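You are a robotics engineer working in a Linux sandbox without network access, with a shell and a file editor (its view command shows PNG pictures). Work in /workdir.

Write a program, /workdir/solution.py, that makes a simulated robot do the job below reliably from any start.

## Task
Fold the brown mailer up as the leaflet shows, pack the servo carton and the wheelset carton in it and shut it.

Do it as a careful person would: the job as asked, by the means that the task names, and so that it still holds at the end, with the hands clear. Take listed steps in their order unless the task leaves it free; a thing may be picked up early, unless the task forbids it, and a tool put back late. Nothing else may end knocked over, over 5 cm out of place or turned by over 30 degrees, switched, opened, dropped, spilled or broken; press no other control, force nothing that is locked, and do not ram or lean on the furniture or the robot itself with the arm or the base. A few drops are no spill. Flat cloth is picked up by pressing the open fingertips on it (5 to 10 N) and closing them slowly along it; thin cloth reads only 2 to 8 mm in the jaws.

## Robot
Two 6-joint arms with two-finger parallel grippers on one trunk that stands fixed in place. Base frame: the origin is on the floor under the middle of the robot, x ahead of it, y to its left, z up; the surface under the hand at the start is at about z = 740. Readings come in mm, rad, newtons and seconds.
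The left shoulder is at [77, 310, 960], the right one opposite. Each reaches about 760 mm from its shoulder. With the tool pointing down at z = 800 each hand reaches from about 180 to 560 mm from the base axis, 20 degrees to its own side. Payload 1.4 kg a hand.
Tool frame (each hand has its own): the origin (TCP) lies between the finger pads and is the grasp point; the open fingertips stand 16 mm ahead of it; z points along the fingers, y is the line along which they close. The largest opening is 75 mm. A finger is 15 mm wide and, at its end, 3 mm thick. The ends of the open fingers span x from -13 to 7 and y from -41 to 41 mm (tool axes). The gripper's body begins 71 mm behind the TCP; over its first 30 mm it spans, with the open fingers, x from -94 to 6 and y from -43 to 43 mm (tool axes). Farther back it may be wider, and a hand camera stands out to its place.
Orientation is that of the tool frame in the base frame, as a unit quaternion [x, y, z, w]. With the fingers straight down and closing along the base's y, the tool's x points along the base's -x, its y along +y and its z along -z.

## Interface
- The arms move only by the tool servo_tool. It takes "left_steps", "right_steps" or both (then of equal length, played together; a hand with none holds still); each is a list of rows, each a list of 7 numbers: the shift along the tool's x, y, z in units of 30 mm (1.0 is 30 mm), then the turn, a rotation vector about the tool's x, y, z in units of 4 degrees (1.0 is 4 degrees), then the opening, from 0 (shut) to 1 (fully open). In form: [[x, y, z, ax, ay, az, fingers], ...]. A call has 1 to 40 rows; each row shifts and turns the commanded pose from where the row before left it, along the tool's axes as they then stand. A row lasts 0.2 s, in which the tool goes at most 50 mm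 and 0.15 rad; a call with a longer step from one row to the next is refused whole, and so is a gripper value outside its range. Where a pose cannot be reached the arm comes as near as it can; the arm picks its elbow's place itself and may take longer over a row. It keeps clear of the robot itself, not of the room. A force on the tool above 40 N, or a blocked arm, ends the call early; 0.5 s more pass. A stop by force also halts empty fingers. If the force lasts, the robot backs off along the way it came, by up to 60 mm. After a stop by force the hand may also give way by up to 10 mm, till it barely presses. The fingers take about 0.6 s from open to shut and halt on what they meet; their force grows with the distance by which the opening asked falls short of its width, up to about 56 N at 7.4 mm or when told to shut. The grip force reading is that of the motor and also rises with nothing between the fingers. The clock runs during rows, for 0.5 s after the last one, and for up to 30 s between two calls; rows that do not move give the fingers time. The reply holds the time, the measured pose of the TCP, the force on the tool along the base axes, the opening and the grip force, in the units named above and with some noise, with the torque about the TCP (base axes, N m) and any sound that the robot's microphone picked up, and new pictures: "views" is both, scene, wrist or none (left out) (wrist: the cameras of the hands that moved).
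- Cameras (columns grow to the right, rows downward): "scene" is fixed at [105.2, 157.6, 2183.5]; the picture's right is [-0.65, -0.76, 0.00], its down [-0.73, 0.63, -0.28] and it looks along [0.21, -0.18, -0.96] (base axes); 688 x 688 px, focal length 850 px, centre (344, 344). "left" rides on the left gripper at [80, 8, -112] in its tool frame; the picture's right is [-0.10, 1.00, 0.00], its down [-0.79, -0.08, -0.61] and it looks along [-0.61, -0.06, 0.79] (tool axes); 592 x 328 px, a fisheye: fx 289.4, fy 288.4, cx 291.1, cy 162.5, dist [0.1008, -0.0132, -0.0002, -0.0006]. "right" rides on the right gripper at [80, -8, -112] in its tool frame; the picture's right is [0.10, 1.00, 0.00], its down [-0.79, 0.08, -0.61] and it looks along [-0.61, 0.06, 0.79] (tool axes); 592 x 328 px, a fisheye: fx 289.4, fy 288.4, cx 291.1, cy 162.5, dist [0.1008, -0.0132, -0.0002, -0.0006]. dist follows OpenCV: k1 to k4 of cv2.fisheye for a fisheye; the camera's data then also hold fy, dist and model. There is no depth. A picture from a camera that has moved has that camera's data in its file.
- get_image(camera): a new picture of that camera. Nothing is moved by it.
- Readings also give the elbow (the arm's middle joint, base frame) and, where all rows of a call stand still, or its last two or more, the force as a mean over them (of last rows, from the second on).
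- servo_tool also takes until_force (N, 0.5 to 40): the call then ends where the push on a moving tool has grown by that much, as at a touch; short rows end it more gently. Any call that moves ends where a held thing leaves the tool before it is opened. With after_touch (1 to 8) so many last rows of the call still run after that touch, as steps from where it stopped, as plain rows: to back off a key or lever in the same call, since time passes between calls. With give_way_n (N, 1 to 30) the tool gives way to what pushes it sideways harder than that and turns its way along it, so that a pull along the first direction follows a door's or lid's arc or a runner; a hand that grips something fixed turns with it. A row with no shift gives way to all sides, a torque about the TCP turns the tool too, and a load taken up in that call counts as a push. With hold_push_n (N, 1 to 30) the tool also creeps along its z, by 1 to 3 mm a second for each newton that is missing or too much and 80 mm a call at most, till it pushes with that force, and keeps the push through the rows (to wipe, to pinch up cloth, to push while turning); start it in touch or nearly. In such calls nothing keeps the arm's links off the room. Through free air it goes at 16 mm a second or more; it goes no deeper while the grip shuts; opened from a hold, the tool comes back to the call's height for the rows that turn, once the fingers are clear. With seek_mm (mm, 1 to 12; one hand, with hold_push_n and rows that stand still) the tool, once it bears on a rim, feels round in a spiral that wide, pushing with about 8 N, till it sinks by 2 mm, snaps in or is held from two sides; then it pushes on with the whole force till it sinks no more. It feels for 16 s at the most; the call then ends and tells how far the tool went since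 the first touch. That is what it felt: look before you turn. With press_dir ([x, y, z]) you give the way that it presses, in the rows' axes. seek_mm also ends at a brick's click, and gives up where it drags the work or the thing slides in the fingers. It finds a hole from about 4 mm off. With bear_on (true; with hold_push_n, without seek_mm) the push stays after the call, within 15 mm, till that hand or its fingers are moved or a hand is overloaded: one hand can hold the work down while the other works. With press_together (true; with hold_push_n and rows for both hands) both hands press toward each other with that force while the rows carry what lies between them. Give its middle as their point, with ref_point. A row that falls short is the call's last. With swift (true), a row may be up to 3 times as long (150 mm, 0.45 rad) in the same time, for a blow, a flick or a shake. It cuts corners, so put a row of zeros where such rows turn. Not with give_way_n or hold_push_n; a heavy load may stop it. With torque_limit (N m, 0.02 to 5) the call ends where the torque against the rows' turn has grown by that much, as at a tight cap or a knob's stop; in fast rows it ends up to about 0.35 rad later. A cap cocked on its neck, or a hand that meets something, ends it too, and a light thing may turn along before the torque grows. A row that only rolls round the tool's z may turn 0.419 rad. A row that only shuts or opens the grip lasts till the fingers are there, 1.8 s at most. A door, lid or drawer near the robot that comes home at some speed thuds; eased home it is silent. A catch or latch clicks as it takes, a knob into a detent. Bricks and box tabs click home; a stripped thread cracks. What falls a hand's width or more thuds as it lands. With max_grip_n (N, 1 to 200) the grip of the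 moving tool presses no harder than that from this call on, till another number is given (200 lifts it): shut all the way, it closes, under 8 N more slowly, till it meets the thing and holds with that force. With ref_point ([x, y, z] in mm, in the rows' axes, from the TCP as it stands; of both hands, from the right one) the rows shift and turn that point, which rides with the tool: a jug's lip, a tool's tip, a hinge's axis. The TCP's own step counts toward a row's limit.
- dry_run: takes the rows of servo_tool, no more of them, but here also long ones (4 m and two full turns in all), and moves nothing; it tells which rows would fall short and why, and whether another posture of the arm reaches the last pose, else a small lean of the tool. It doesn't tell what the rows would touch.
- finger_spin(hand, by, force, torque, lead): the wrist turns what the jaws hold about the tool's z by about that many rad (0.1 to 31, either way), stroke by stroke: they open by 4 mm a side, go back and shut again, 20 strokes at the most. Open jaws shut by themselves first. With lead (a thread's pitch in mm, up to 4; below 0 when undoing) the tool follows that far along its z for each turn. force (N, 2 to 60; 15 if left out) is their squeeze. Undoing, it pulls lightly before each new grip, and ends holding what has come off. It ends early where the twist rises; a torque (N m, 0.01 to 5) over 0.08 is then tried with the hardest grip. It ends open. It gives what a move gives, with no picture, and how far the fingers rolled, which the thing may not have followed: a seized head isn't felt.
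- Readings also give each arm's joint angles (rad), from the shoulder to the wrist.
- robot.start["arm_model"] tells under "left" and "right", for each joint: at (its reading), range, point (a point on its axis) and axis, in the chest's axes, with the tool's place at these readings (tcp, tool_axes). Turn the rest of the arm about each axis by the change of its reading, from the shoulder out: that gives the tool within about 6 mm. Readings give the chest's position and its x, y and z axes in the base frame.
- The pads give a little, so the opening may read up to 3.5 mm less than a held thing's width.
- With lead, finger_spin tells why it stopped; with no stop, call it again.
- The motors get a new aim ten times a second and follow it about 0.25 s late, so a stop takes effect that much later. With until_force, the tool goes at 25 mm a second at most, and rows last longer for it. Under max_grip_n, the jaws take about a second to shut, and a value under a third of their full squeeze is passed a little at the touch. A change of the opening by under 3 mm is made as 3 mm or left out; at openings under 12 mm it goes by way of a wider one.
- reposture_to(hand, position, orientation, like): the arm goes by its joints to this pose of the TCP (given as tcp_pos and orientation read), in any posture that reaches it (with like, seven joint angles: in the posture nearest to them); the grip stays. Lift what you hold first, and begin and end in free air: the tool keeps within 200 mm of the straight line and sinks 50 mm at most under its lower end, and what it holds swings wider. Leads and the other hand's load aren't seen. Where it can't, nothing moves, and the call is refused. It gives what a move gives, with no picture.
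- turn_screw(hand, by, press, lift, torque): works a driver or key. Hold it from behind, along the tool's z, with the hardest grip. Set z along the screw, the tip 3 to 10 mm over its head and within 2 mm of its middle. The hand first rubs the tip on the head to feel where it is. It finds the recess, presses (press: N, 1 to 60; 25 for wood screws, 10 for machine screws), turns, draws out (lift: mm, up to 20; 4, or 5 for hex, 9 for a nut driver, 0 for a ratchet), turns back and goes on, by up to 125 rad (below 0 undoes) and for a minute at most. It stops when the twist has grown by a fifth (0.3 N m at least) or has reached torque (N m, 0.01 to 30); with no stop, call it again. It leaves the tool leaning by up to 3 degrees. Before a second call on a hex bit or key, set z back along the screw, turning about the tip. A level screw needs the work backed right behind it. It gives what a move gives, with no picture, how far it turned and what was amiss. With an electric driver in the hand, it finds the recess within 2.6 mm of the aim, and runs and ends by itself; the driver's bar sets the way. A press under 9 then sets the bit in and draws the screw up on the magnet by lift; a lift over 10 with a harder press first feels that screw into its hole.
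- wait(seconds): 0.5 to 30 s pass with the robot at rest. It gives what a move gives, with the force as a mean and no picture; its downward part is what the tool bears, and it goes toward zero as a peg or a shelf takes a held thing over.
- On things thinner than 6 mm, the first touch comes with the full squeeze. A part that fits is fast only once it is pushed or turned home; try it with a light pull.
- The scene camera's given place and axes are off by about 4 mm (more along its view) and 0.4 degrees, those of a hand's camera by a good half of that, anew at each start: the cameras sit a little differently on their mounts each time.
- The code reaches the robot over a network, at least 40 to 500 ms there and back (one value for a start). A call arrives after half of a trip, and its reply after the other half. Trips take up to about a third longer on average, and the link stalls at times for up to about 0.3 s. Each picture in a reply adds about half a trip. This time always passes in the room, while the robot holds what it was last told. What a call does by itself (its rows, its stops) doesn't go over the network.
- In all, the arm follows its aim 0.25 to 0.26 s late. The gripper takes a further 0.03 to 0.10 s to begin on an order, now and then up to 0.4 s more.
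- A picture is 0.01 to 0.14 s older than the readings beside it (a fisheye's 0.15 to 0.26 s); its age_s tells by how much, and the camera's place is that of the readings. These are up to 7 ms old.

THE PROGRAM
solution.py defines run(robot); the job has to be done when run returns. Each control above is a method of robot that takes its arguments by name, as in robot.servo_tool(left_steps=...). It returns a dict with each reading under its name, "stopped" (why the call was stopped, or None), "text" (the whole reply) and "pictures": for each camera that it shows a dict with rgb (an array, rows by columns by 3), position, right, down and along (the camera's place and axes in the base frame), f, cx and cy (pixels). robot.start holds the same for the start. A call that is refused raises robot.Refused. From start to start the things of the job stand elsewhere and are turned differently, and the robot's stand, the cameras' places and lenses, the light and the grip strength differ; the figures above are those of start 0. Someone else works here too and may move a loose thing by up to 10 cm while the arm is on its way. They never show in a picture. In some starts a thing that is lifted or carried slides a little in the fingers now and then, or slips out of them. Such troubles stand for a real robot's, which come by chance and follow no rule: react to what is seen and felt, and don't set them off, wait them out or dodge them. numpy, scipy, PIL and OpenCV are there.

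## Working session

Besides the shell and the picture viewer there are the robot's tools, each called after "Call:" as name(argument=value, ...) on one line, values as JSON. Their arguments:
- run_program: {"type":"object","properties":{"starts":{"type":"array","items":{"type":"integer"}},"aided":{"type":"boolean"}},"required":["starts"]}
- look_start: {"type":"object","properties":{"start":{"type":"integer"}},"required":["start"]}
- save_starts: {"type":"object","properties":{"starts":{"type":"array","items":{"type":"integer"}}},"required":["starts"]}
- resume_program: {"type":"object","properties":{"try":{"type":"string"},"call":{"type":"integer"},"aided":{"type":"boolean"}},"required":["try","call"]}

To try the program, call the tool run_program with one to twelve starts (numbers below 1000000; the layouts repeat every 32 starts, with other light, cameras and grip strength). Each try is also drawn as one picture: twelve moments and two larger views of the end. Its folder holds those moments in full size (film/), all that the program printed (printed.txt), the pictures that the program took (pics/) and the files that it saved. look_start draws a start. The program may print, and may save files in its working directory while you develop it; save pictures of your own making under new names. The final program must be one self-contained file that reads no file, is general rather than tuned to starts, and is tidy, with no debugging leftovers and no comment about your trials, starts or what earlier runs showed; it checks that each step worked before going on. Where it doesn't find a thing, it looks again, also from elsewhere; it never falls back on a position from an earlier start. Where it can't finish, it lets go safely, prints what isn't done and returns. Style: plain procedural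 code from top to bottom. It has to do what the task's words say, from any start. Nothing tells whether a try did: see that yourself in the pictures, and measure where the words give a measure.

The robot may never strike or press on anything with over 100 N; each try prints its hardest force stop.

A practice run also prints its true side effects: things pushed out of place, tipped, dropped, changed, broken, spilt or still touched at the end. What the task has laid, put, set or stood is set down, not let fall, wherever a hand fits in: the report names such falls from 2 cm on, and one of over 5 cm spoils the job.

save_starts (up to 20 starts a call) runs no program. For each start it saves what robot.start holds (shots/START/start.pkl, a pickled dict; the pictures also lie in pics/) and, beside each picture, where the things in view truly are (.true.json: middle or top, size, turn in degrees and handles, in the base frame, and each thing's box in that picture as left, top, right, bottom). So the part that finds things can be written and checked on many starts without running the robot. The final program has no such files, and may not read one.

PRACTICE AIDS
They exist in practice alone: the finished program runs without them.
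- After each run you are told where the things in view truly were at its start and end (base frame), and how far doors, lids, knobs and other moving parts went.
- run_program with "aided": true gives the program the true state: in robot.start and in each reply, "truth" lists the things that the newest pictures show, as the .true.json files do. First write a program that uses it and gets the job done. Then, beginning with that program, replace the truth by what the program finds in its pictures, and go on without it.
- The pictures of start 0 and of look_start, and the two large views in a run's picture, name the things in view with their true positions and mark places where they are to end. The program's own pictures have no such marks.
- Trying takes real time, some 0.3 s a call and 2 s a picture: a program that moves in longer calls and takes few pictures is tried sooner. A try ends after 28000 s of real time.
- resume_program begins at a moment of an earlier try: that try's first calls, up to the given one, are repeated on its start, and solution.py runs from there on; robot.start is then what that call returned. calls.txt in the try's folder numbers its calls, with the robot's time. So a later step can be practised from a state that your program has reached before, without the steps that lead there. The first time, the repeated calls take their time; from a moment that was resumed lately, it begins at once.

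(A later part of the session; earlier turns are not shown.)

```bash
cd /workdir; ls; wc -l *.py; cat core.py
```

```text
__pycache__
an.py
cal0.pkl
cal0.py
cal1.py
caps.npy
col.py
core.py
core_v1.py
dev.py
exp.py
fing.py
fitc.py
fits.py
fr.py
geo0.py
ik1.py
k2.py
kin.py
mock.py
nt.sh
off.py
pics
plan.py
runs
selfc.py
sheet.py
shots
sight.py
solution.py
spheres.npy
start0
steps.py
steps_v1.py
stiff.py
t.py
tab.py
tab2.py
top.py
v
vis0.py
     8 an.py
    19 cal0.py
    39 cal1.py
    80 col.py
   444 core.py
   406 core_v1.py
    65 dev.py
    50 exp.py
    18 fing.py
    24 fitc.py
    33 fits.py
    24 fr.py
    28 geo0.py
     9 ik1.py
    45 k2.py
    26 kin.py
    17 mock.py
    26 off.py
    51 plan.py
    17 selfc.py
    22 sheet.py
    72 sight.py
    21 solution.py
   172 steps.py
   209 steps_v1.py
    22 stiff.py
    11 t.py
    13 tab.py
    12 tab2.py
    12 top.py
    92 vis0.py
  2087 total
import cv2
import numpy as np
from scipy.ndimage import map_coordinates
from scipy.spatial.transform import Rotation

# ---------------------------------------------------------------- geometry

TABLE = 740.0
SIDE = {'left': 1, 'right': -1}
OTHER = {'left': 'right', 'right': 'left'}
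DOWN = np.diag([-1.0, 1.0, -1.0])
EYE = np.eye(3)


def vec(*values):
    return np.array(values, float)


def turn(v):
    """Rotation matrix of a rotation vector."""
    return cv2.Rodrigues(np.asarray(v, float))[0]


def unturn(R):
    """Rotation vector of a rotation matrix."""
    return Rotation.from_matrix(R).as_rotvec()


def rx(degrees):
    return turn([np.radians(degrees), 0, 0])


def ry(degrees):
    return turn([0, np.radians(degrees), 0])


def rz(degrees):
    return turn([0, 0, np.radians(degrees)])


def wrap(degrees, period=360):
    return (degrees + period / 2) % period - period / 2


# ---------------------------------------------------------------- arm model

JOINTS = [0, 1, 3, 4, 5, 6]
FRICTION = vec(5.5, 22, 14.5, 11, 11.5, 10) / 1000   # rad that a joint trails its aim
STIFFNESS = vec(80, 80, 80, 10, 10, 10)             # N m / rad
BACKLASH = vec(2.5, 1, 0, 1, 1, 1.5) / 1000
TIP = vec(0, 0, 16)
# joint zeros (6), shift and tilt of the arm's foot (5), shift and turn of its camera (6)
SPREAD = np.r_[.008, .02, .02, .04, .04, .05, 2, 2, 2, .003, .003, 2, 2, 2, .003, .003, .003]

ARM = {}
STATE = {}


def set_up(robot):
    """Takes over the arms' models and their present posture."""
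    STATE.clear()
    STATE.update(robot=robot, reply=robot.start, views=[], scene_fix=np.zeros(6))
    for hand in SIDE:
        model = robot.start['arm_model'][hand]
        chest = vec(0, 0, round(robot.start['chest position'][2]))
        axes = np.array(model['axis'])[JOINTS]
        q = np.array(model['at'])[JOINTS]
        ARM[hand] = arm = dict(
            at=q, limits=np.array(model['range'])[JOINTS], points=np.array(model['point'])[JOINTS] + chest,
            axes=axes / np.linalg.norm(axes, axis=1)[:, None], tcp=model['tcp'] + chest,
            tool=Rotation.from_matrix(np.transpose(model['tool_axes'])).as_matrix(),
            errors=np.zeros(len(SPREAD)), goal=q, aim=q, sense=np.zeros(6), trim=np.zeros(6), grip=1.0,
            push=np.zeros(3))
        p, R = nominal_pose(hand, q)
        place, axes = camera_of(robot.start['pictures'][hand])
        arm['camera'] = R.T @ (place - p), R.T @ axes


def nominal_pose(hand, q, jacobian=False):
    """Pose of the TCP as the robot reckons it from its joints."""
    arm = ARM[hand]
    R, p, axes, points = EYE, np.zeros(3), [], []
    for axis, point, angle in zip(arm['axes'], arm['points'], q - arm['at']):
        axes.append(R @ axis)
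        points.append(R @ point + p)
        R = R @ turn(axis * angle)
        p = points[-1] - R @ point
    tcp = R @ arm['tcp'] + p
    if jacobian:
        return tcp, R @ arm['tool'], np.array(axes), np.array(points)
    return tcp, R @ arm['tool']


def true_pose(hand, q, errors=None):
    """Place of the fingertips' middle and the tool's axes, with the arm's measured errors."""
    e = ARM[hand]['errors'] if errors is None else errors
    p, R = nominal_pose(hand, q + e[:6])
    foot, tilt = ARM[hand]['points'][0], turn([e[9], e[10], 0])
    return foot + e[6:9] + tilt @ (p + R @ TIP - foot), tilt @ R


def true_camera(hand, q, errors=None):
    e = ARM[hand]['errors'] if errors is None else errors
    p, R = true_pose(hand, q, e)
    place, axes = ARM[hand]['camera']
    return p + R @ (place - TIP + e[11:14]), R @ turn(e[14:17]) @ axes


def solve_joints(hand, p, R, q=None, rounds=60):
    """Joints that bring the fingertips to a pose, and how far they miss it; the place counts most."""
    arm = ARM[hand]
    if q is None:
        foot = arm['points'][0]
        q = vec(arm['axes'][0, 2] * np.arctan2(p[1] - foot[1], p[0] - foot[0]), .6, 1.5, .6, np.pi / 2, 0)
    low, high = arm['limits'][:, 0] + .04, arm['limits'][:, 1] - .04
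    weight = vec(1, 1, 1, 60, 60, 60)
    for _ in range(rounds):
        now, axes_now = true_pose(hand, q)
        miss = np.r_[p - now, unturn(R @ axes_now.T)] * weight
        if np.linalg.norm(miss) < .03:
            break
        _, _, axes, points = nominal_pose(hand, q + arm['errors'][:6], True)
        J = np.vstack([np.cross(axes, now - points).T, axes.T]) * weight[:, None]
        step = np.linalg.solve(J.T @ J + 9 * np.eye(6), J.T @ miss)
        J = J * ~((q <= low) & (step < 0) | (q >= high) & (step > 0))
        step = np.linalg.solve(J.T @ J + 9 * np.eye(6), J.T @ miss)
        if np.abs(step).max() < 1e-4:
            break
        q = np.clip(q + step * min(1, .4 / np.abs(step).max()), low, high)
    return q, np.linalg.norm(miss)


def joints(hand, reply=None):
    """The joints' readings, less the gears' play."""
    reply = reply or STATE['reply']
    return np.array(reply[hand + '_joint angles'])[JOINTS] - BACKLASH * ARM[hand]['sense']


def tip(hand):
    return true_pose(hand, joints(hand))[0]


def goal(hand):
    return true_pose(hand, ARM[hand]['goal'])


# ---------------------------------------------------------------- motion

def trace(hand, waypoints, speed=120):
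    """Goals, one a row, along straight lines through (place, axes[, opening[, push]]) waypoints."""
    arm, path = ARM[hand], []
    q, grip0, push0 = arm['goal'], arm['grip'], arm['push']
    p0, R0 = goal(hand)
    for p1, R1, *more in waypoints:
        grip1 = more[0] if more else grip0
        push1 = np.array(more[1], float) if more[1:] else np.zeros(3)
        w = unturn(R1 @ R0.T)
        way = max(np.linalg.norm(p1 - p0), 5 * np.linalg.norm(push1 - push0), 15 * abs(grip1 - grip0))
        n = int(np.ceil(max(way * 5 / speed, np.linalg.norm(w) / min(.11, speed / 700), 1)))
        for k in np.arange(1, n + 1) / n:
            q, miss = solve_joints(hand, p0 + (p1 - p0) * k, turn(w * k) @ R0, q)
            STATE['miss'] = max(STATE.get('miss', 0), miss)
            path.append((q, grip0 + (grip1 - grip0) * k, push0 + (push1 - push0) * k))
        p0, R0, grip0, push0 = p1, R1, grip1, push1
    return path


def swing(hand, p, R, grip=None):
    """Goals, one a row, straight through joint space to a pose."""
    q0, (q1, miss) = ARM[hand]['goal'], solve_joints(hand, p, R)
    STATE['miss'] = max(STATE.get('miss', 0), miss)
    n = int(np.abs((q1 - q0) / vec(.07, .07, .08, .11, .11, .13)).max()) + 1
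    return [(q0 + (q1 - q0) * k / n, ARM[hand]['grip'] if grip is None else grip, np.zeros(3)) for k in range(1, n + 1)]


def stay(hand):
    return [(ARM[hand]['goal'], ARM[hand]['grip'], ARM[hand]['push'])]


def rows_for(hand, path):
    """Turns goals into rows, leading each joint by what its friction and the push make it trail."""
    arm, rows = ARM[hand], []
    for q, grip, push in path:
        arm['sense'] = np.clip(arm['sense'] + (q - arm['goal']) / .002, -1, 1)
        arm['trim'] = arm['trim'] * np.exp(-np.abs(q - arm['goal']) / .1)
        p, R, axes, points = nominal_pose(hand, q, True)
        bend = np.cross(axes, p + R @ TIP - points) @ push / 1000 / STIFFNESS
        aim = q + arm['sense'] * (FRICTION * .9 + BACKLASH) + arm['trim'] + bend
        aim = np.clip(aim, arm['limits'][:, 0] + .005, arm['limits'][:, 1] - .005)
        for n in range(1, 30):
            poses = [nominal_pose(hand, arm['aim'] + (aim - arm['aim']) * k / n) for k in range(n + 1)]
            steps = [np.r_[a[1].T @ (b[0] - a[0]) / 30, np.degrees(unturn(a[1].T @ b[1])) / 4, np.clip(grip, 0, 1)]
                     for a, b in zip(poses, poses[1:])]
            if all(np.linalg.norm(s[:3]) < 1.62 and np.linalg.norm(s[3:6]) < 2.1 for s in steps):
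                break
        rows.append([s.tolist() for s in steps])
        arm.update(goal=q, aim=aim, grip=grip, push=push)
    return rows


def play(paths, rest=1, views='none', **options):
    """Runs the hands' paths together."""
    count = max(len(path) for path in paths.values())
    groups = {hand: rows_for(hand, path + (count - len(path)) * path[-1:]) for hand, path in paths.items()}
    rows = {hand: [] for hand in paths}
    for k in range(count):
        longest = max(len(group[k]) for group in groups.values())
        for hand, group in groups.items():
            rows[hand] += group[k] + [[0.0] * 6 + group[k][0][6:]] * (longest - len(group[k]))
    for hand in rows:
        rows[hand] += [[0.0] * 6 + rows[hand][-1][6:]] * rest
    total = len(rows[hand])
    for k in range(0, total, 40):
        steps = {hand + '_steps': r[k:k + 40] for hand, r in rows.items()}
        reply = STATE['reply'] = STATE['robot'].servo_tool(views=views if k + 40 >= total else 'none', **steps, **options)
        if reply['stopped']:
            for hand in SIDE:
                q = np.array(reply[hand + '_joint angles'])[JOINTS]
                ARM[hand].update(goal=q, aim=q, sense=np.zeros(6), trim=np.zeros(6), push=np.zeros(3))
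            break
    return reply


def move(hand, *waypoints, speed=120, **options):
    return play({hand: trace(hand, waypoints, speed)}, **options)


def press(hand, newtons):
    """Bears straight down with a hand that has just touched."""
    ARM[hand].update(goal=joints(hand), sense=np.zeros(6), trim=np.zeros(6))
    return move(hand, (*goal(hand), ARM[hand]['grip'], (0, 0, -newtons)), rest=0)


def settle(*hands, within=1.0, tries=3):
    """Corrects what the joints still miss of their goals, in free air."""
    for _ in range(tries):
        off = [hand for hand in hands if np.linalg.norm(tip(hand) - goal(hand)[0]) > within]
        if not off:
            return
        for hand in off:
            arm = ARM[hand]
            miss = arm['goal'] - joints(hand)
            moving = np.abs(miss) > vec(1.1, 1.1, 1.5, 2.5, 2.5, 6) / 1000
            onward = np.sign(miss) * arm['sense'] > .5
            arm['trim'] = np.clip(arm['trim'] + miss * moving * np.where(onward, 1, .7), -.03, .03)
            arm['sense'] = np.where(moving, np.sign(miss), arm['sense'])
        play({hand: stay(hand) for hand in off})


# ---------------------------------------------------------------- cameras

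def camera_of(picture):
    axes = np.transpose([picture['right'], picture['down'], picture['along']])
    return np.array(picture['position'], float), Rotation.from_matrix(axes).as_matrix()


def project(picture, camera, points):
    X = (points - camera[0]) @ camera[1]
    if 'dist' not in picture:
        return vec(picture['cx'], picture['cy']) + picture['f'] * X[..., :2] / X[..., 2:]
    r = np.hypot(X[..., :1], X[..., 1:2]) + 1e-9
    t = np.minimum(np.arctan2(r, X[..., 2:]), 1.6)
    bent = t * np.polyval(np.r_[picture['dist'][::-1], 1], t * t)
    return vec(picture['cx'], picture['cy']) + vec(picture['f'], picture['fy']) * X[..., :2] * bent / r


def colours(picture):
    """Redness, blueness and brightness, as logarithms."""
    f = picture['rgb'].astype('f4') + 3
    layers = np.log(f[..., 0] / f[..., 1]), np.log(f[..., 2] / f[..., 1]), np.log(f.mean(-1))
    return [cv2.GaussianBlur(layer, (0, 0), .7) for layer in layers]


def arc(x, y, radius, start, end, count):
    return [(x + radius * np.cos(a), y + radius * np.sin(a)) for a in np.radians(np.linspace(start, end, count))]


def mirrored(half):
    """Outline (along, across) from its right half, given as (across, along)."""
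    return np.array([(u, -v) for v, u in half] + [(u, v) for v, u in half[::-1]], float)


# The mailer's frame: x from the middle of its base to the lid, y to the left.
OUTLINE = mirrored(arc(0, -119.2, 11, 90, 0, 5) + [
    (85, -119.2), (85, -117.5), (110, -116), (135.4, -101), (135.4, -60), (132, -56), (153.5, -55.6),
    (153.5, -51.6), (160, -51.6), (223.8, -48.7), (223.8, -38), (226, -36), (226, -21), (223.8, -19),
    (223.8, 19), (226, 21), (226, 36), (223.8, 38), (223.8, 48.7), (160, 51.6), (153.5, 51.6), (153.5, 55.6),
    (132, 56), (135.4, 60), (135.4, 101), (110, 116), (85, 117.5), (78, 121), (91, 124), (105.7, 133),
    (121, 148.5), (133.6, 166.5), (133.6, 198.3), (77.5, 218.3), (77.5, 224), (72.8, 224)] + arc(52.8, 263.4, 20, 0, 90, 5))


def both_sides(name, parent, hinge, outline):
    """A panel of the left side, from (along, across) corners, and its mirror image."""
    return {f'{hand} {name}': (parent.format(hand), vec(0, s * hinge, 1.5), vec(0, s, 0), np.array(outline[::s]) * [1, s])
            for hand, s in SIDE.items()}


def across(parent, hinge, outline):
    """A panel whose crease runs from left to right, from the (across, along) corners of its right half."""
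    return parent, vec(hinge, 0, 1.5), vec(np.sign(hinge), 0, 0), mirrored(outline)


# Each panel: what it hangs on, a point of that crease, the way it points when flat, and its outline.
PANELS = {
    'base': (None, None, None, mirrored([(88, -54), (88, 54)])),
    'front wall': across('base', -54, arc(0, -119.2, 11, 90, 0, 4) + [(85, -119.2), (85, -54)]),
    'back wall': across('base', 54, [(85, 54), (85, 119)]),
    'lid': across('back wall', 119, [(77, 119), (77, 223.5)]),
    'tuck flap': across('lid', 223.5, [(72.8, 223.5)] + arc(52.8, 263.4, 20, 0, 90, 4)),
    **both_sides('front ear', 'front wall', 85, [(-117.5, 85), (-57, 85), (-60, 135.4), (-101, 135.4), (-116, 110)]),
    **both_sides('back ear', 'back wall', 85, [(57, 85), (117.5, 85), (116, 110), (101, 135.4), (60, 135.4)]),
    **both_sides('outer wall', 'base', 88, [(-55.5, 88), (55.5, 88), (55.5, 153.3), (-55.5, 153.3)]),
    **both_sides('wall top', '{} outer wall', 153.3, [(-51.6, 153.3), (51.6, 153.3), (51.6, 160), (-51.6, 160)]),
    **both_sides('inner wall', '{} wall top', 160, [(-51.6, 160), (51.6, 160), (48.7, 224.4), (-48.7, 224.4)]),
    **both_sides('lid wing', 'lid', 77, [(121, 77), (218.3, 77), (198.3, 133.6), (166.5, 133.6), (148.5, 121), (133, 105.7),
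                                         (124, 91)])}


def fold_up(folds):
    """For each panel, the turn and shift that take it from the flat blank to these crease angles."""
    placed = {'base': (EYE, np.zeros(3))}
    for name, (parent, hinge, outward, _) in list(PANELS.items())[1:]:
        R0, t0 = placed[parent]
        R = turn(vec(outward[1], -outward[0], 0) * np.radians(folds.get(name, 0)))
        placed[name] = R0 @ R, R0 @ (hinge - R @ hinge) + t0
    return placed


def edge_samples(polygon, step=4.0, gap=2.5):
    """Points along a polygon's sides and the outward normals there."""
    points, normals = [], []
    for a, b in zip(polygon, np.roll(polygon, -1, 0)):
        length = np.linalg.norm(b - a)
        if length >= 7:
            t = (b - a) / length
            for s in np.linspace(gap, length - gap, max(int(length / step), 1)):
                points.append([*(a + t * s), 2.5])
                normals.append([t[1], -t[0], 0])
    return np.array(points), np.array(normals)


RIM, RIM_NORMAL = edge_samples(OUTLINE)


def find_edges(layers, uv, normal, reach):
    """Along each normal, the offset in pixels at which card gives way to table, and whether it does."""
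    s = np.arange(-reach - 4, reach + 4.01, .5)
    at = uv[:, None] + normal[:, None] * s[None, :, None]
    red, light = (map_coordinates(layers[k], [at[..., 1], at[..., 0]], order=1, cval=np.nan) for k in (0, 2))
    drop = cv2.filter2D(np.nan_to_num(red), -1, np.r_[np.ones(6), 0, -np.ones(6)][None])
    best = drop[:, 8:-8].argmax(1) + 8
    window = np.arange(len(uv))[:, None], best[:, None] + np.arange(-7, 8)
    red_near, light_near = red[window], light[window]
    inner, outer = red_near[:, :3].mean(1), red_near[:, -3:].mean(1)
    share = np.clip((red_near[:, 2:-2] - outer[:, None]) / (inner - outer + 1e-6)[:, None], -.2, 1.2)
    found = (np.isfinite(red).all(1) & (inner - outer > .15)
             & (np.abs(light_near[:, :3].mean(1) - light_near[:, -3:].mean(1)) < .6))
    return np.where(found, s[best] + (share.sum(1) - 5.5) / 2, 0), found


def shifted(camera, change):
    """A camera pose after a shift and a turn about the frame's origin."""
    R = turn(change[3:])
    return R @ camera[0] + change[:3], R @ camera[1]


def fit_camera(picture, camera, reaches, planar=False):
    """The camera's pose in the flat blank's frame, its information matrix and the count of fitting points."""
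    layers = colours(picture)
    stiff = np.diag([1e-3] * 3 + [50] * 3) + planar * np.diag([0, 0, 1e6, 1e12, 1e12, 0])
    for reach in reaches:
        uv = project(picture, camera, RIM)
        along = project(picture, camera, RIM + np.cross([0, 0, 1], RIM_NORMAL)) - uv
        normal = along[:, ::-1] * [1, -1] / (np.linalg.norm(along, axis=1)[:, None] + 1e-9)
        normal *= np.sign(((project(picture, camera, RIM + RIM_NORMAL) - uv) * normal).sum(1))[:, None]
        offset, found = find_edges(layers, uv, normal, reach)
        J = np.stack([((project(picture, shifted(camera, d), RIM) - uv) * normal).sum(1) / d.sum()
                      for d in np.diag([.1] * 3 + [1e-3] * 3)], 1)
        change = np.zeros(6)
        for scale in reach / vec(1, 2, 3, 4, 5, 5):
            weight = found / (1 + ((offset - J @ change) / scale) ** 2) ** 2
            information = J.T @ (J * weight[:, None])
            change = np.linalg.solve(information + stiff, J.T @ (weight * offset))
        camera = shifted(camera, change)
    return camera, information, int((found & (np.abs(offset - J @ change) < 1.5)).sum())


def frame(pose):
    """Origin and axes of a thing that lies on the table at (x, y, degrees)."""
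    return vec(pose[0], pose[1], TABLE), rz(pose[2])


def seen_from(pose, camera):
    origin, axes = frame(pose)
    return axes.T @ (camera[0] - origin), axes.T @ camera[1]


def scene_camera(picture, fix=None):
    fix = STATE['scene_fix'] if fix is None else fix
    place, axes = camera_of(picture)
    return place + fix[:3], turn(fix[3:]) @ axes


def add_view(name, picture, pose, placing):
    """Keeps a picture of the flat blank for the calibration, if the outline fits in it."""
    q = None if name == 'scene' else joints(name)
    camera = scene_camera(picture) if q is None else true_camera(name, q)
    reaches = (12, 8, 4, 3, 3) if q is None else (40, 30, 25, 15, 8, 4, 3, 3)
    camera, information, count = fit_camera(picture, seen_from(pose, camera), reaches)
    if count > 110:
        spread = np.linalg.inv(information + 1e-6 * np.eye(6)) + np.diag([.5] * 3 + [.002] * 3) ** 2
        STATE['views'].append(dict(name=name, q=q, picture=picture if q is None else None, camera=camera, placing=placing,
                                   root=np.linalg.cholesky(np.linalg.inv(spread)).T))
    return count


def calibrate(poses):
    """Fits the arms' errors, the scene camera's and the blank's poses to all views; gives the poses."""
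    n = len(SPREAD)
    spread = np.r_[SPREAD, SPREAD, 4, 4, 8, .007, .007, .007, np.tile([100, 100, 30], len(poses))]
    centre = np.r_[np.zeros(2 * n + 6), np.ravel(poses)]
    x = np.r_[ARM['left']['errors'], ARM['right']['errors'], STATE['scene_fix'], np.ravel(poses)]
    own = {'left': np.arange(n), 'right': n + np.arange(n), 'scene': 2 * n + np.arange(6)}

    def misfit(view, values):
        errors, pose = values[:-3], values[-3:]
        camera = scene_camera(view['picture'], errors) if view['q'] is None else true_camera(view['name'], view['q'], errors)
        place, axes = seen_from(pose, camera)
        R = axes @ view['camera'][1].T
        return view['root'] @ np.r_[place - R @ view['camera'][0], unturn(R)]

    for step in range(6):
        H, g = np.eye(len(x)), (centre - x) / spread
        for view in STATE['views']:
            used = np.r_[own[view['name']], 2 * n + 6 + 3 * view['placing'] + np.arange(3)]
            r = misfit(view, x[used])
            J = np.stack([(misfit(view, x[used] + d) - r) * 1e3 for d in np.diag(spread[used] / 1e3)], 1)
            view['misfit'] = np.linalg.norm(r)
            weight = 1 / (1 + (view['misfit'] / 5) ** 2) if step > 1 else 1
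            H[np.ix_(used, used)] += weight * J.T @ J
            g[used] -= weight * J.T @ r
        x = x + spread * np.linalg.solve(H, g)
    ARM['left']['errors'], ARM['right']['errors'], STATE['scene_fix'] = x[:n], x[n:2 * n], x[2 * n:2 * n + 6]
    return list(x[2 * n + 6:].reshape(-1, 3))
```

```bash
cd /workdir; cat steps.py; cat solution.py; cat dev.py
```

```text
from sight import *
from dev import say

CARD = 3.0


def at(hand, ahead, out, up):
    """A place in the mailer's frame; out runs to the hand's own side."""
    origin, axes = frame(STATE['pose'])
    return origin + axes @ vec(ahead, SIDE[hand] * out, up)


def attitude(hand, tilt, lean, twist):
    """Tool axes: leant to the camera's side, tilted outward, and twisted so that the camera swings outward."""
    s = SIDE[hand]
    return rz(STATE['pose'][2] - s * twist) @ rx(-s * tilt) @ ry(-lean) @ DOWN


def way(hand, place, angles, grip=0.0, finger=0, push=(0, 0, 0)):
    """A waypoint for the outer (1) or inner (-1) fingertip, or for their middle (0)."""
    R = attitude(hand, *angles)
    p = at(hand, *place) - R[:, 1] * SIDE[hand] * finger * 37.5 * grip
    return p, R, grip, at(hand, *push) - at(hand, 0, 0, 0)


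def where(hand, finger=0):
    """A fingertip's place as (ahead, out, up)."""
    origin, axes = frame(STATE['pose'])
    p, R = true_pose(hand, joints(hand))
    p = p + R[:, 1] * SIDE[hand] * finger * STATE['reply'][hand + '_width'] / 2
    return axes.T @ (p - origin) * vec(1, SIDE[hand], 1)


def park(*hands):
    play({hand: swing(hand, vec(280, 430 * SIDE[hand], 930), DOWN, 1) for hand in hands})


def unload(hand):
    """Takes the weight off a fingertip that has just touched down."""
    arm, q = ARM[hand], joints(hand)
    p, R = true_pose(hand, q)
    rise = solve_joints(hand, p + [0, 0, 1], R, q)[0] - q
    arm.update(goal=q, sense=.7 * np.clip(rise / .001, -1, 1), trim=np.zeros(6), push=np.zeros(3))
    play({hand: stay(hand)}, rest=0)


def note(tag, hand=None, finger=0):
    rb = STATE['robot']
    miss = STATE.pop('miss', 0)
    more = ()
    if hand:
        F = frame(STATE['pose'])[1].T @ STATE['reply'][hand + '_contact_force'] * vec(1, SIDE[hand], 1)
        more = hand[0], where(hand, finger), 'F', F, 'f', __import__('dev').force(hand)
    if STATE['reply'].get('pictures') and hasattr(rb, 'fresh'):
        more += (rb.pose(), rb.angles())
    say(rb.n, round(STATE['reply']['t']), tag, *more, *(('MISS', miss) if miss > .5 else ()))


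def look(tag=''):
    rb = STATE['robot']
    STATE['reply'] = {**STATE['reply'], 'pictures': rb.get_image(camera='scene')['pictures']}
    STATE['pose'] = rb.pose()
    note(tag)
    return STATE['reply']['pictures']['scene']


def survey():
    """Pictures of the flat blank from several postures of each arm give the arms' true geometry."""
    pose = STATE['pose']
    add_view('scene', STATE['reply']['pictures']['scene'], pose, 0)
    for hand, s in SIDE.items():
        for yaw, head, tilt, d in ((-40, 0, 0, 260), (-130, -40, 25, 230), (-20, -130, 35, 220), (60, -40, 30, 230), (-70, 30, 35, 240)):
            R = rz(head * s) @ ry(-tilt) @ rz((yaw - head) * s) @ DOWN
            p = vec(min(pose[0] + 20, 430), pose[1] + 20 * s, TABLE + d - 130) + R @ vec(-30, 0, 0)
            play({hand: swing(hand, p, R)}, rest=2, views='wrist')
            note(add_view(hand, STATE['reply']['pictures'][hand], pose, 0))
        park(hand)
    STATE['pose'] = calibrate([pose])[0]
    say('cal', STATE['pose'], [round(float(v['misfit']), 1) for v in STATE['views']])


def release(*hands):
    """Ends the hands' pushes where their fingertips have got to, and lifts them."""
    for hand in hands:
        ARM[hand].update(goal=joints(hand), trim=np.zeros(6))
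    play({hand: trace(hand, [goal(hand), (goal(hand)[0] + [0, 0, 40], goal(hand)[1])]) for hand in hands})


def drag(target):
    """Slides the flat blank toward a pose under a fingertip of each hand."""
    start, down = STATE['pose'], vec(0, 0, -5)
    angle = np.clip(wrap(target[2] - start[2]), -55, 55)
    axes = {hand: rz(-50 * s) @ ry(-30) @ DOWN for hand, s in SIDE.items()}
    spots = {hand: [vec(*(start + (target - start) * k)[:2], TABLE + 4) + rz(angle * (k - .5)) @ vec(-10, 85 * s, 0)
                    for k in np.linspace(0, 1, 6)] for hand, s in SIDE.items()}
    if min(tip(hand)[2] for hand in SIDE) > TABLE + 100:
        play({hand: swing(hand, spots[hand][0] + [0, 0, 60], axes[hand], 0) for hand in SIDE}, rest=0)
    play({hand: trace(hand, [(spots[hand][0] + [0, 0, 18], axes[hand])]) for hand in SIDE}, rest=0)
    play({hand: trace(hand, [(spots[hand][0], axes[hand])], 40) for hand in SIDE}, rest=0)
    play({hand: trace(hand, [(spots[hand][0], axes[hand], 0, down)]) for hand in SIDE}, rest=0)
    for hand in SIDE: note('down', hand)
    shift = {hand: tip(hand) - spots[hand][0] for hand in SIDE}
    rows = int(max(np.linalg.norm(spots[hand][1] - spots[hand][0]) for hand in SIDE) / 14) + 1
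    paths = {hand: [] for hand in SIDE}
    for hand in SIDE:
        for a, b in zip(spots[hand], spots[hand][1:]):
            pull = 3 * (b - a) / (np.linalg.norm(b - a) + .5)
            paths[hand] += [(solve_joints(hand, a + (b - a) * k / rows, axes[hand], ARM[hand]['goal'])[0], 0, down + pull)
                            for k in range(1, rows + 1)]
    play(paths)
    for _ in range(2):
        short = {hand: (spots[hand][-1] + shift[hand] - tip(hand)) * [1, 1, 0] for hand in SIDE}
        say('short', *short.values())
        if max(np.linalg.norm(v) for v in short.values()) < 4:
            break
        play({hand: trace(hand, [(goal(hand)[0] + np.clip(short[hand], -20, 20), axes[hand], 0, ARM[hand]['push'])], 60)
              for hand in SIDE})
    release(*SIDE)


def hold(hand, ahead, out, angles, grip, newtons):
    """Pins the card to the table with the fingertips; spread, they also keep it from turning."""
    move(hand, way(hand, (ahead, out, 22), angles, grip), rest=0)
    move(hand, way(hand, (ahead, out, 4), angles, grip), speed=40, rest=0)
    move(hand, way(hand, (ahead, out, 4), angles, grip, push=(0, 0, -newtons)), speed=80)
    note('hold', hand)


def on_arc(hand, crease, degrees, radius, angles, across=0, along=0, grip=0.0, finger=0, off=4):
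    """A waypoint behind a panel that stands at an angle, pushing across it and along it toward its crease."""
    point, flat, up = np.array(crease, float)
    c, s = np.cos(np.radians(degrees)), np.sin(np.radians(degrees))
    radial, normal = c * flat + s * up, c * up - s * flat
    return way(hand, point + radius * radial - off * normal, angles, grip, finger, across * normal - along * radial)


def polar(hand, crease, finger=0):
    point, flat, up = np.array(crease, float)
    d = where(hand, finger) - point
    return np.degrees(np.arctan2(d @ up, d @ flat)), np.hypot(d @ up, d @ flat)


def peel_front_wall(hand, tilt=10, preload=7, down=3, top=48):
    """Lifts the flat front wall by the friction of one pad on its edge, far enough to leave it raised."""
    out, grip, angles = 26, .4, (tilt, 0, -90)
    move(hand, way(hand, (-127, out, 16), angles, grip, 1), rest=0)
    move(hand, way(hand, (-127, out, -3), angles, grip, 1, (0, 0, -down)), speed=30)
    low = where(hand, 1)[2]
    move(hand, way(hand, (-118, out, low - 1), angles, grip, 1, (2, 0, -down)),
         way(hand, (-118, out, low - 2), angles, grip, 1, (preload, 0, -down)), speed=40, views='wrist')
    note('edge', hand, 1)
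    crease = (-54, out, low), (-1, 0, 0), (0, 0, 1)
    for group in ((6, 12), (18, 24), (30, 36), (42, top)):
        move(hand, *[on_arc(hand, crease, a, 64, angles, min(a / 4, 3.3), preload, grip, 1, 0) for a in group], speed=80, views='wrist', rest=0)
        note('peel %d polar %.0f %.0f' % (group[-1], *polar(hand, crease, 1)), hand, 1)
    ARM[hand].update(goal=joints(hand), trim=np.zeros(6))
    move(hand, (*goal(hand), grip), way(hand, (-135, out, 70), angles, grip, 1), views='wrist')
    note('off', hand, 1)


def fold_front_wall(hand):
    """Gets a fingertip under the raised front wall and bends it far enough over to stay upright."""
    crease = (-54, 26, 1.5), (-1, 0, 0), (0, 0, 1)
    move(hand, way(hand, (-140, 26, 30), (55, 0, -90)), way(hand, (-135, 26, 6), (55, 0, -90)), rest=0)
    move(hand, way(hand, (-106, 26, 6), (55, 0, -90)), speed=50, views='wrist')
    note('under', hand)
    for group in ((25, 40, 55), (70, 85, 100), (115, 130, 146)):
        move(hand, *[on_arc(hand, crease, a, 50, (min(55, 75 - a / 3.2), 0, -90), 4 + 2 * (a > 140)) for a in group], speed=70, views='wrist')
        note('push %d polar %.0f %.0f' % (group[-1], *polar(hand, crease)), hand)
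    STATE['robot'].wait(seconds=8)
    move(hand, *[on_arc(hand, crease, a, 52, (35, 0, -90)) for a in (120, 100, 70)], way(hand, (-100, 26, 80), (35, 0, -90)), views='wrist')
    note('folded', hand)
import sys; sys.path.insert(0,'/workdir')
from steps import *
from dev import Rec
def run(robot):
    robot=Rec(robot) if hasattr(robot,'dry_run') else robot
    set_up(robot); park('left','right'); look('start'); survey()
    STATE['edge']=find_table_edge(look()); say('edge',STATE['edge'])
    front='left' if STATE['pose'][2]<0 else 'right'; back=OTHER[front]; s=SIDE[front]
    target=vec(410,55*s,-80*s)
    for k in range(4):
        drag(target); look('dragged')
        if abs(wrap(STATE['pose'][2]-target[2]))<10 and np.linalg.norm((STATE['pose']-target)[:2])<20: break
    play({h:trace(h,[(goal(h)[0]+[0,60*SIDE[h],50],goal(h)[1])]) for h in SIDE})
    pin=(32,5,90)
    play({back: swing(back, *way(back, (36, -26, 70), pin)[:3]), front: swing(front, *way(front, (-128, 26, 70), (10,0,-90),.4,1)[:3])}, rest=0)
    hold(back,36,-26,pin,0,15)
    for kw in ({},dict(tilt=3),dict(tilt=18,preload=9,down=6)):
        look('held'); peel_front_wall(front,**kw)
        if not hasattr(robot,'folds') or robot.folds()['front wall']>10: break
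    else: return
    look(); fold_front_wall(front); look()
import pickle, os, json, time, copy, cv2, numpy as np
np.set_printoptions(precision=1,suppress=True,linewidth=220)
_f=None
def say(*a):
    global _f
    if _f is None: _f=open('notes.txt','w')
    print(*[round(float(x),1) if isinstance(x,(float,np.floating)) else x for x in a],file=_f,flush=True)
def pack(r):
    r=dict(r)
    if r.get('pictures'): r['pictures']={k:{**p,'rgb':cv2.imencode('.png',p['rgb'])[1]} for k,p in r['pictures'].items()}
    return r
def unpack(r):
    r=dict(r)
    if r.get('pictures'): r['pictures']={k:{**p,'rgb':cv2.imdecode(p['rgb'],1)} for k,p in r['pictures'].items()}
    return r
def load(run):
    L=[]
    with open(f'/workdir/runs/{run}/log.pkl','rb') as f:
        while True:
            try: L.append(pickle.load(f))
            except EOFError: return L
class Rec:
    """Logs every reply; on a resumed try, serves the first replies from the earlier try's log."""
    def __init__(s,robot,run=None,call=0):
        s.r=robot; s.Refused=getattr(robot,'Refused',Exception); s.n=0; s.truth={}
        s.cache=load(run)[:call+1] if run and (robot is None or robot.start['t']>0) else []
        s.f=open('log.pkl','wb')
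        s.start=unpack(s.cache[0][2]) if s.cache else robot.start
        s.note('start',{},s.start)
    def note(s,name,kw,r):
        pickle.dump((name,kw,pack(r)),s.f); s.f.flush()
        s.last=r
        if r.get('pictures'): s.fresh=set()
        for x in r.get('truth') or []:
            s.truth[x['name'].replace('brown mailer ','')]=x
            if r.get('pictures'): s.fresh.add(x['name'].replace('brown mailer ',''))
    def __getattr__(s,name):
        def call(**kw):
            s.n+=1
            if s.n<len(s.cache):
                if s.cache[s.n][0]!=name: say('!! cache mismatch',s.n,name)
                elif any(np.shape(kw[k])!=np.shape(s.cache[s.n][1].get(k)) or np.abs(np.array(kw[k])-s.cache[s.n][1][k]).max()>.02 for k in kw if 'steps' in k): say('!! cache differs',s.n)
                r=unpack(s.cache[s.n][2])
            else: r=getattr(s.r,name)(**kw)
            s.note(name,kw,r)
            if r.get('stopped'): say('!! stopped',s.n,r['stopped'][:75])
            known=[l for l in r.get('text','').split('\n') if l and not l.startswith(('t:','left_','right_','chest','left joints','right joints','truth','stops so far','taken')) and 'stopped in row' not in l]
            if known and known!=['taken']: say('   >>',s.n,known)
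            return r
        return call
    def angles(s):
        ab=lambda n:''.join(w[0] for w in n.split()).upper() if ' ' in n else n
        return ' '.join(f"{ab(n)}={x['now']:.1f}" for n,x in sorted(s.truth.items()) if 'now' in x and n in s.fresh and abs(x['now'])>.25)
    def pose(s):
        m=s.truth['brown mailer']; return np.array([*m['centre'][:2],(m['yaw']+270)%360-180])
    def folds(s):
        return {n:x['now'] for n,x in s.truth.items() if 'now' in x}
def force(hand):
    """Tip force (mailer frame) from the joints' deflection, less friction; the wrist counts most."""
    import core
    arm=core.ARM[hand]; q=np.array(core.STATE['reply'][hand+'_joint angles'])[core.JOINTS]
    p,R,axes,points=core.nominal_pose(hand,q,True); J=np.cross(axes,p+R@core.TIP-points)/1000
    tau=(arm['aim']-q-arm['sense']*core.FRICTION)*core.STIFFNESS; w=1/(core.FRICTION*core.STIFFNESS)
    F=np.linalg.lstsq(J*w[:,None],tau*w,rcond=None)[0]
    return core.frame(core.STATE['pose'])[1].T@F*np.array([1,core.SIDE[hand],1])
```

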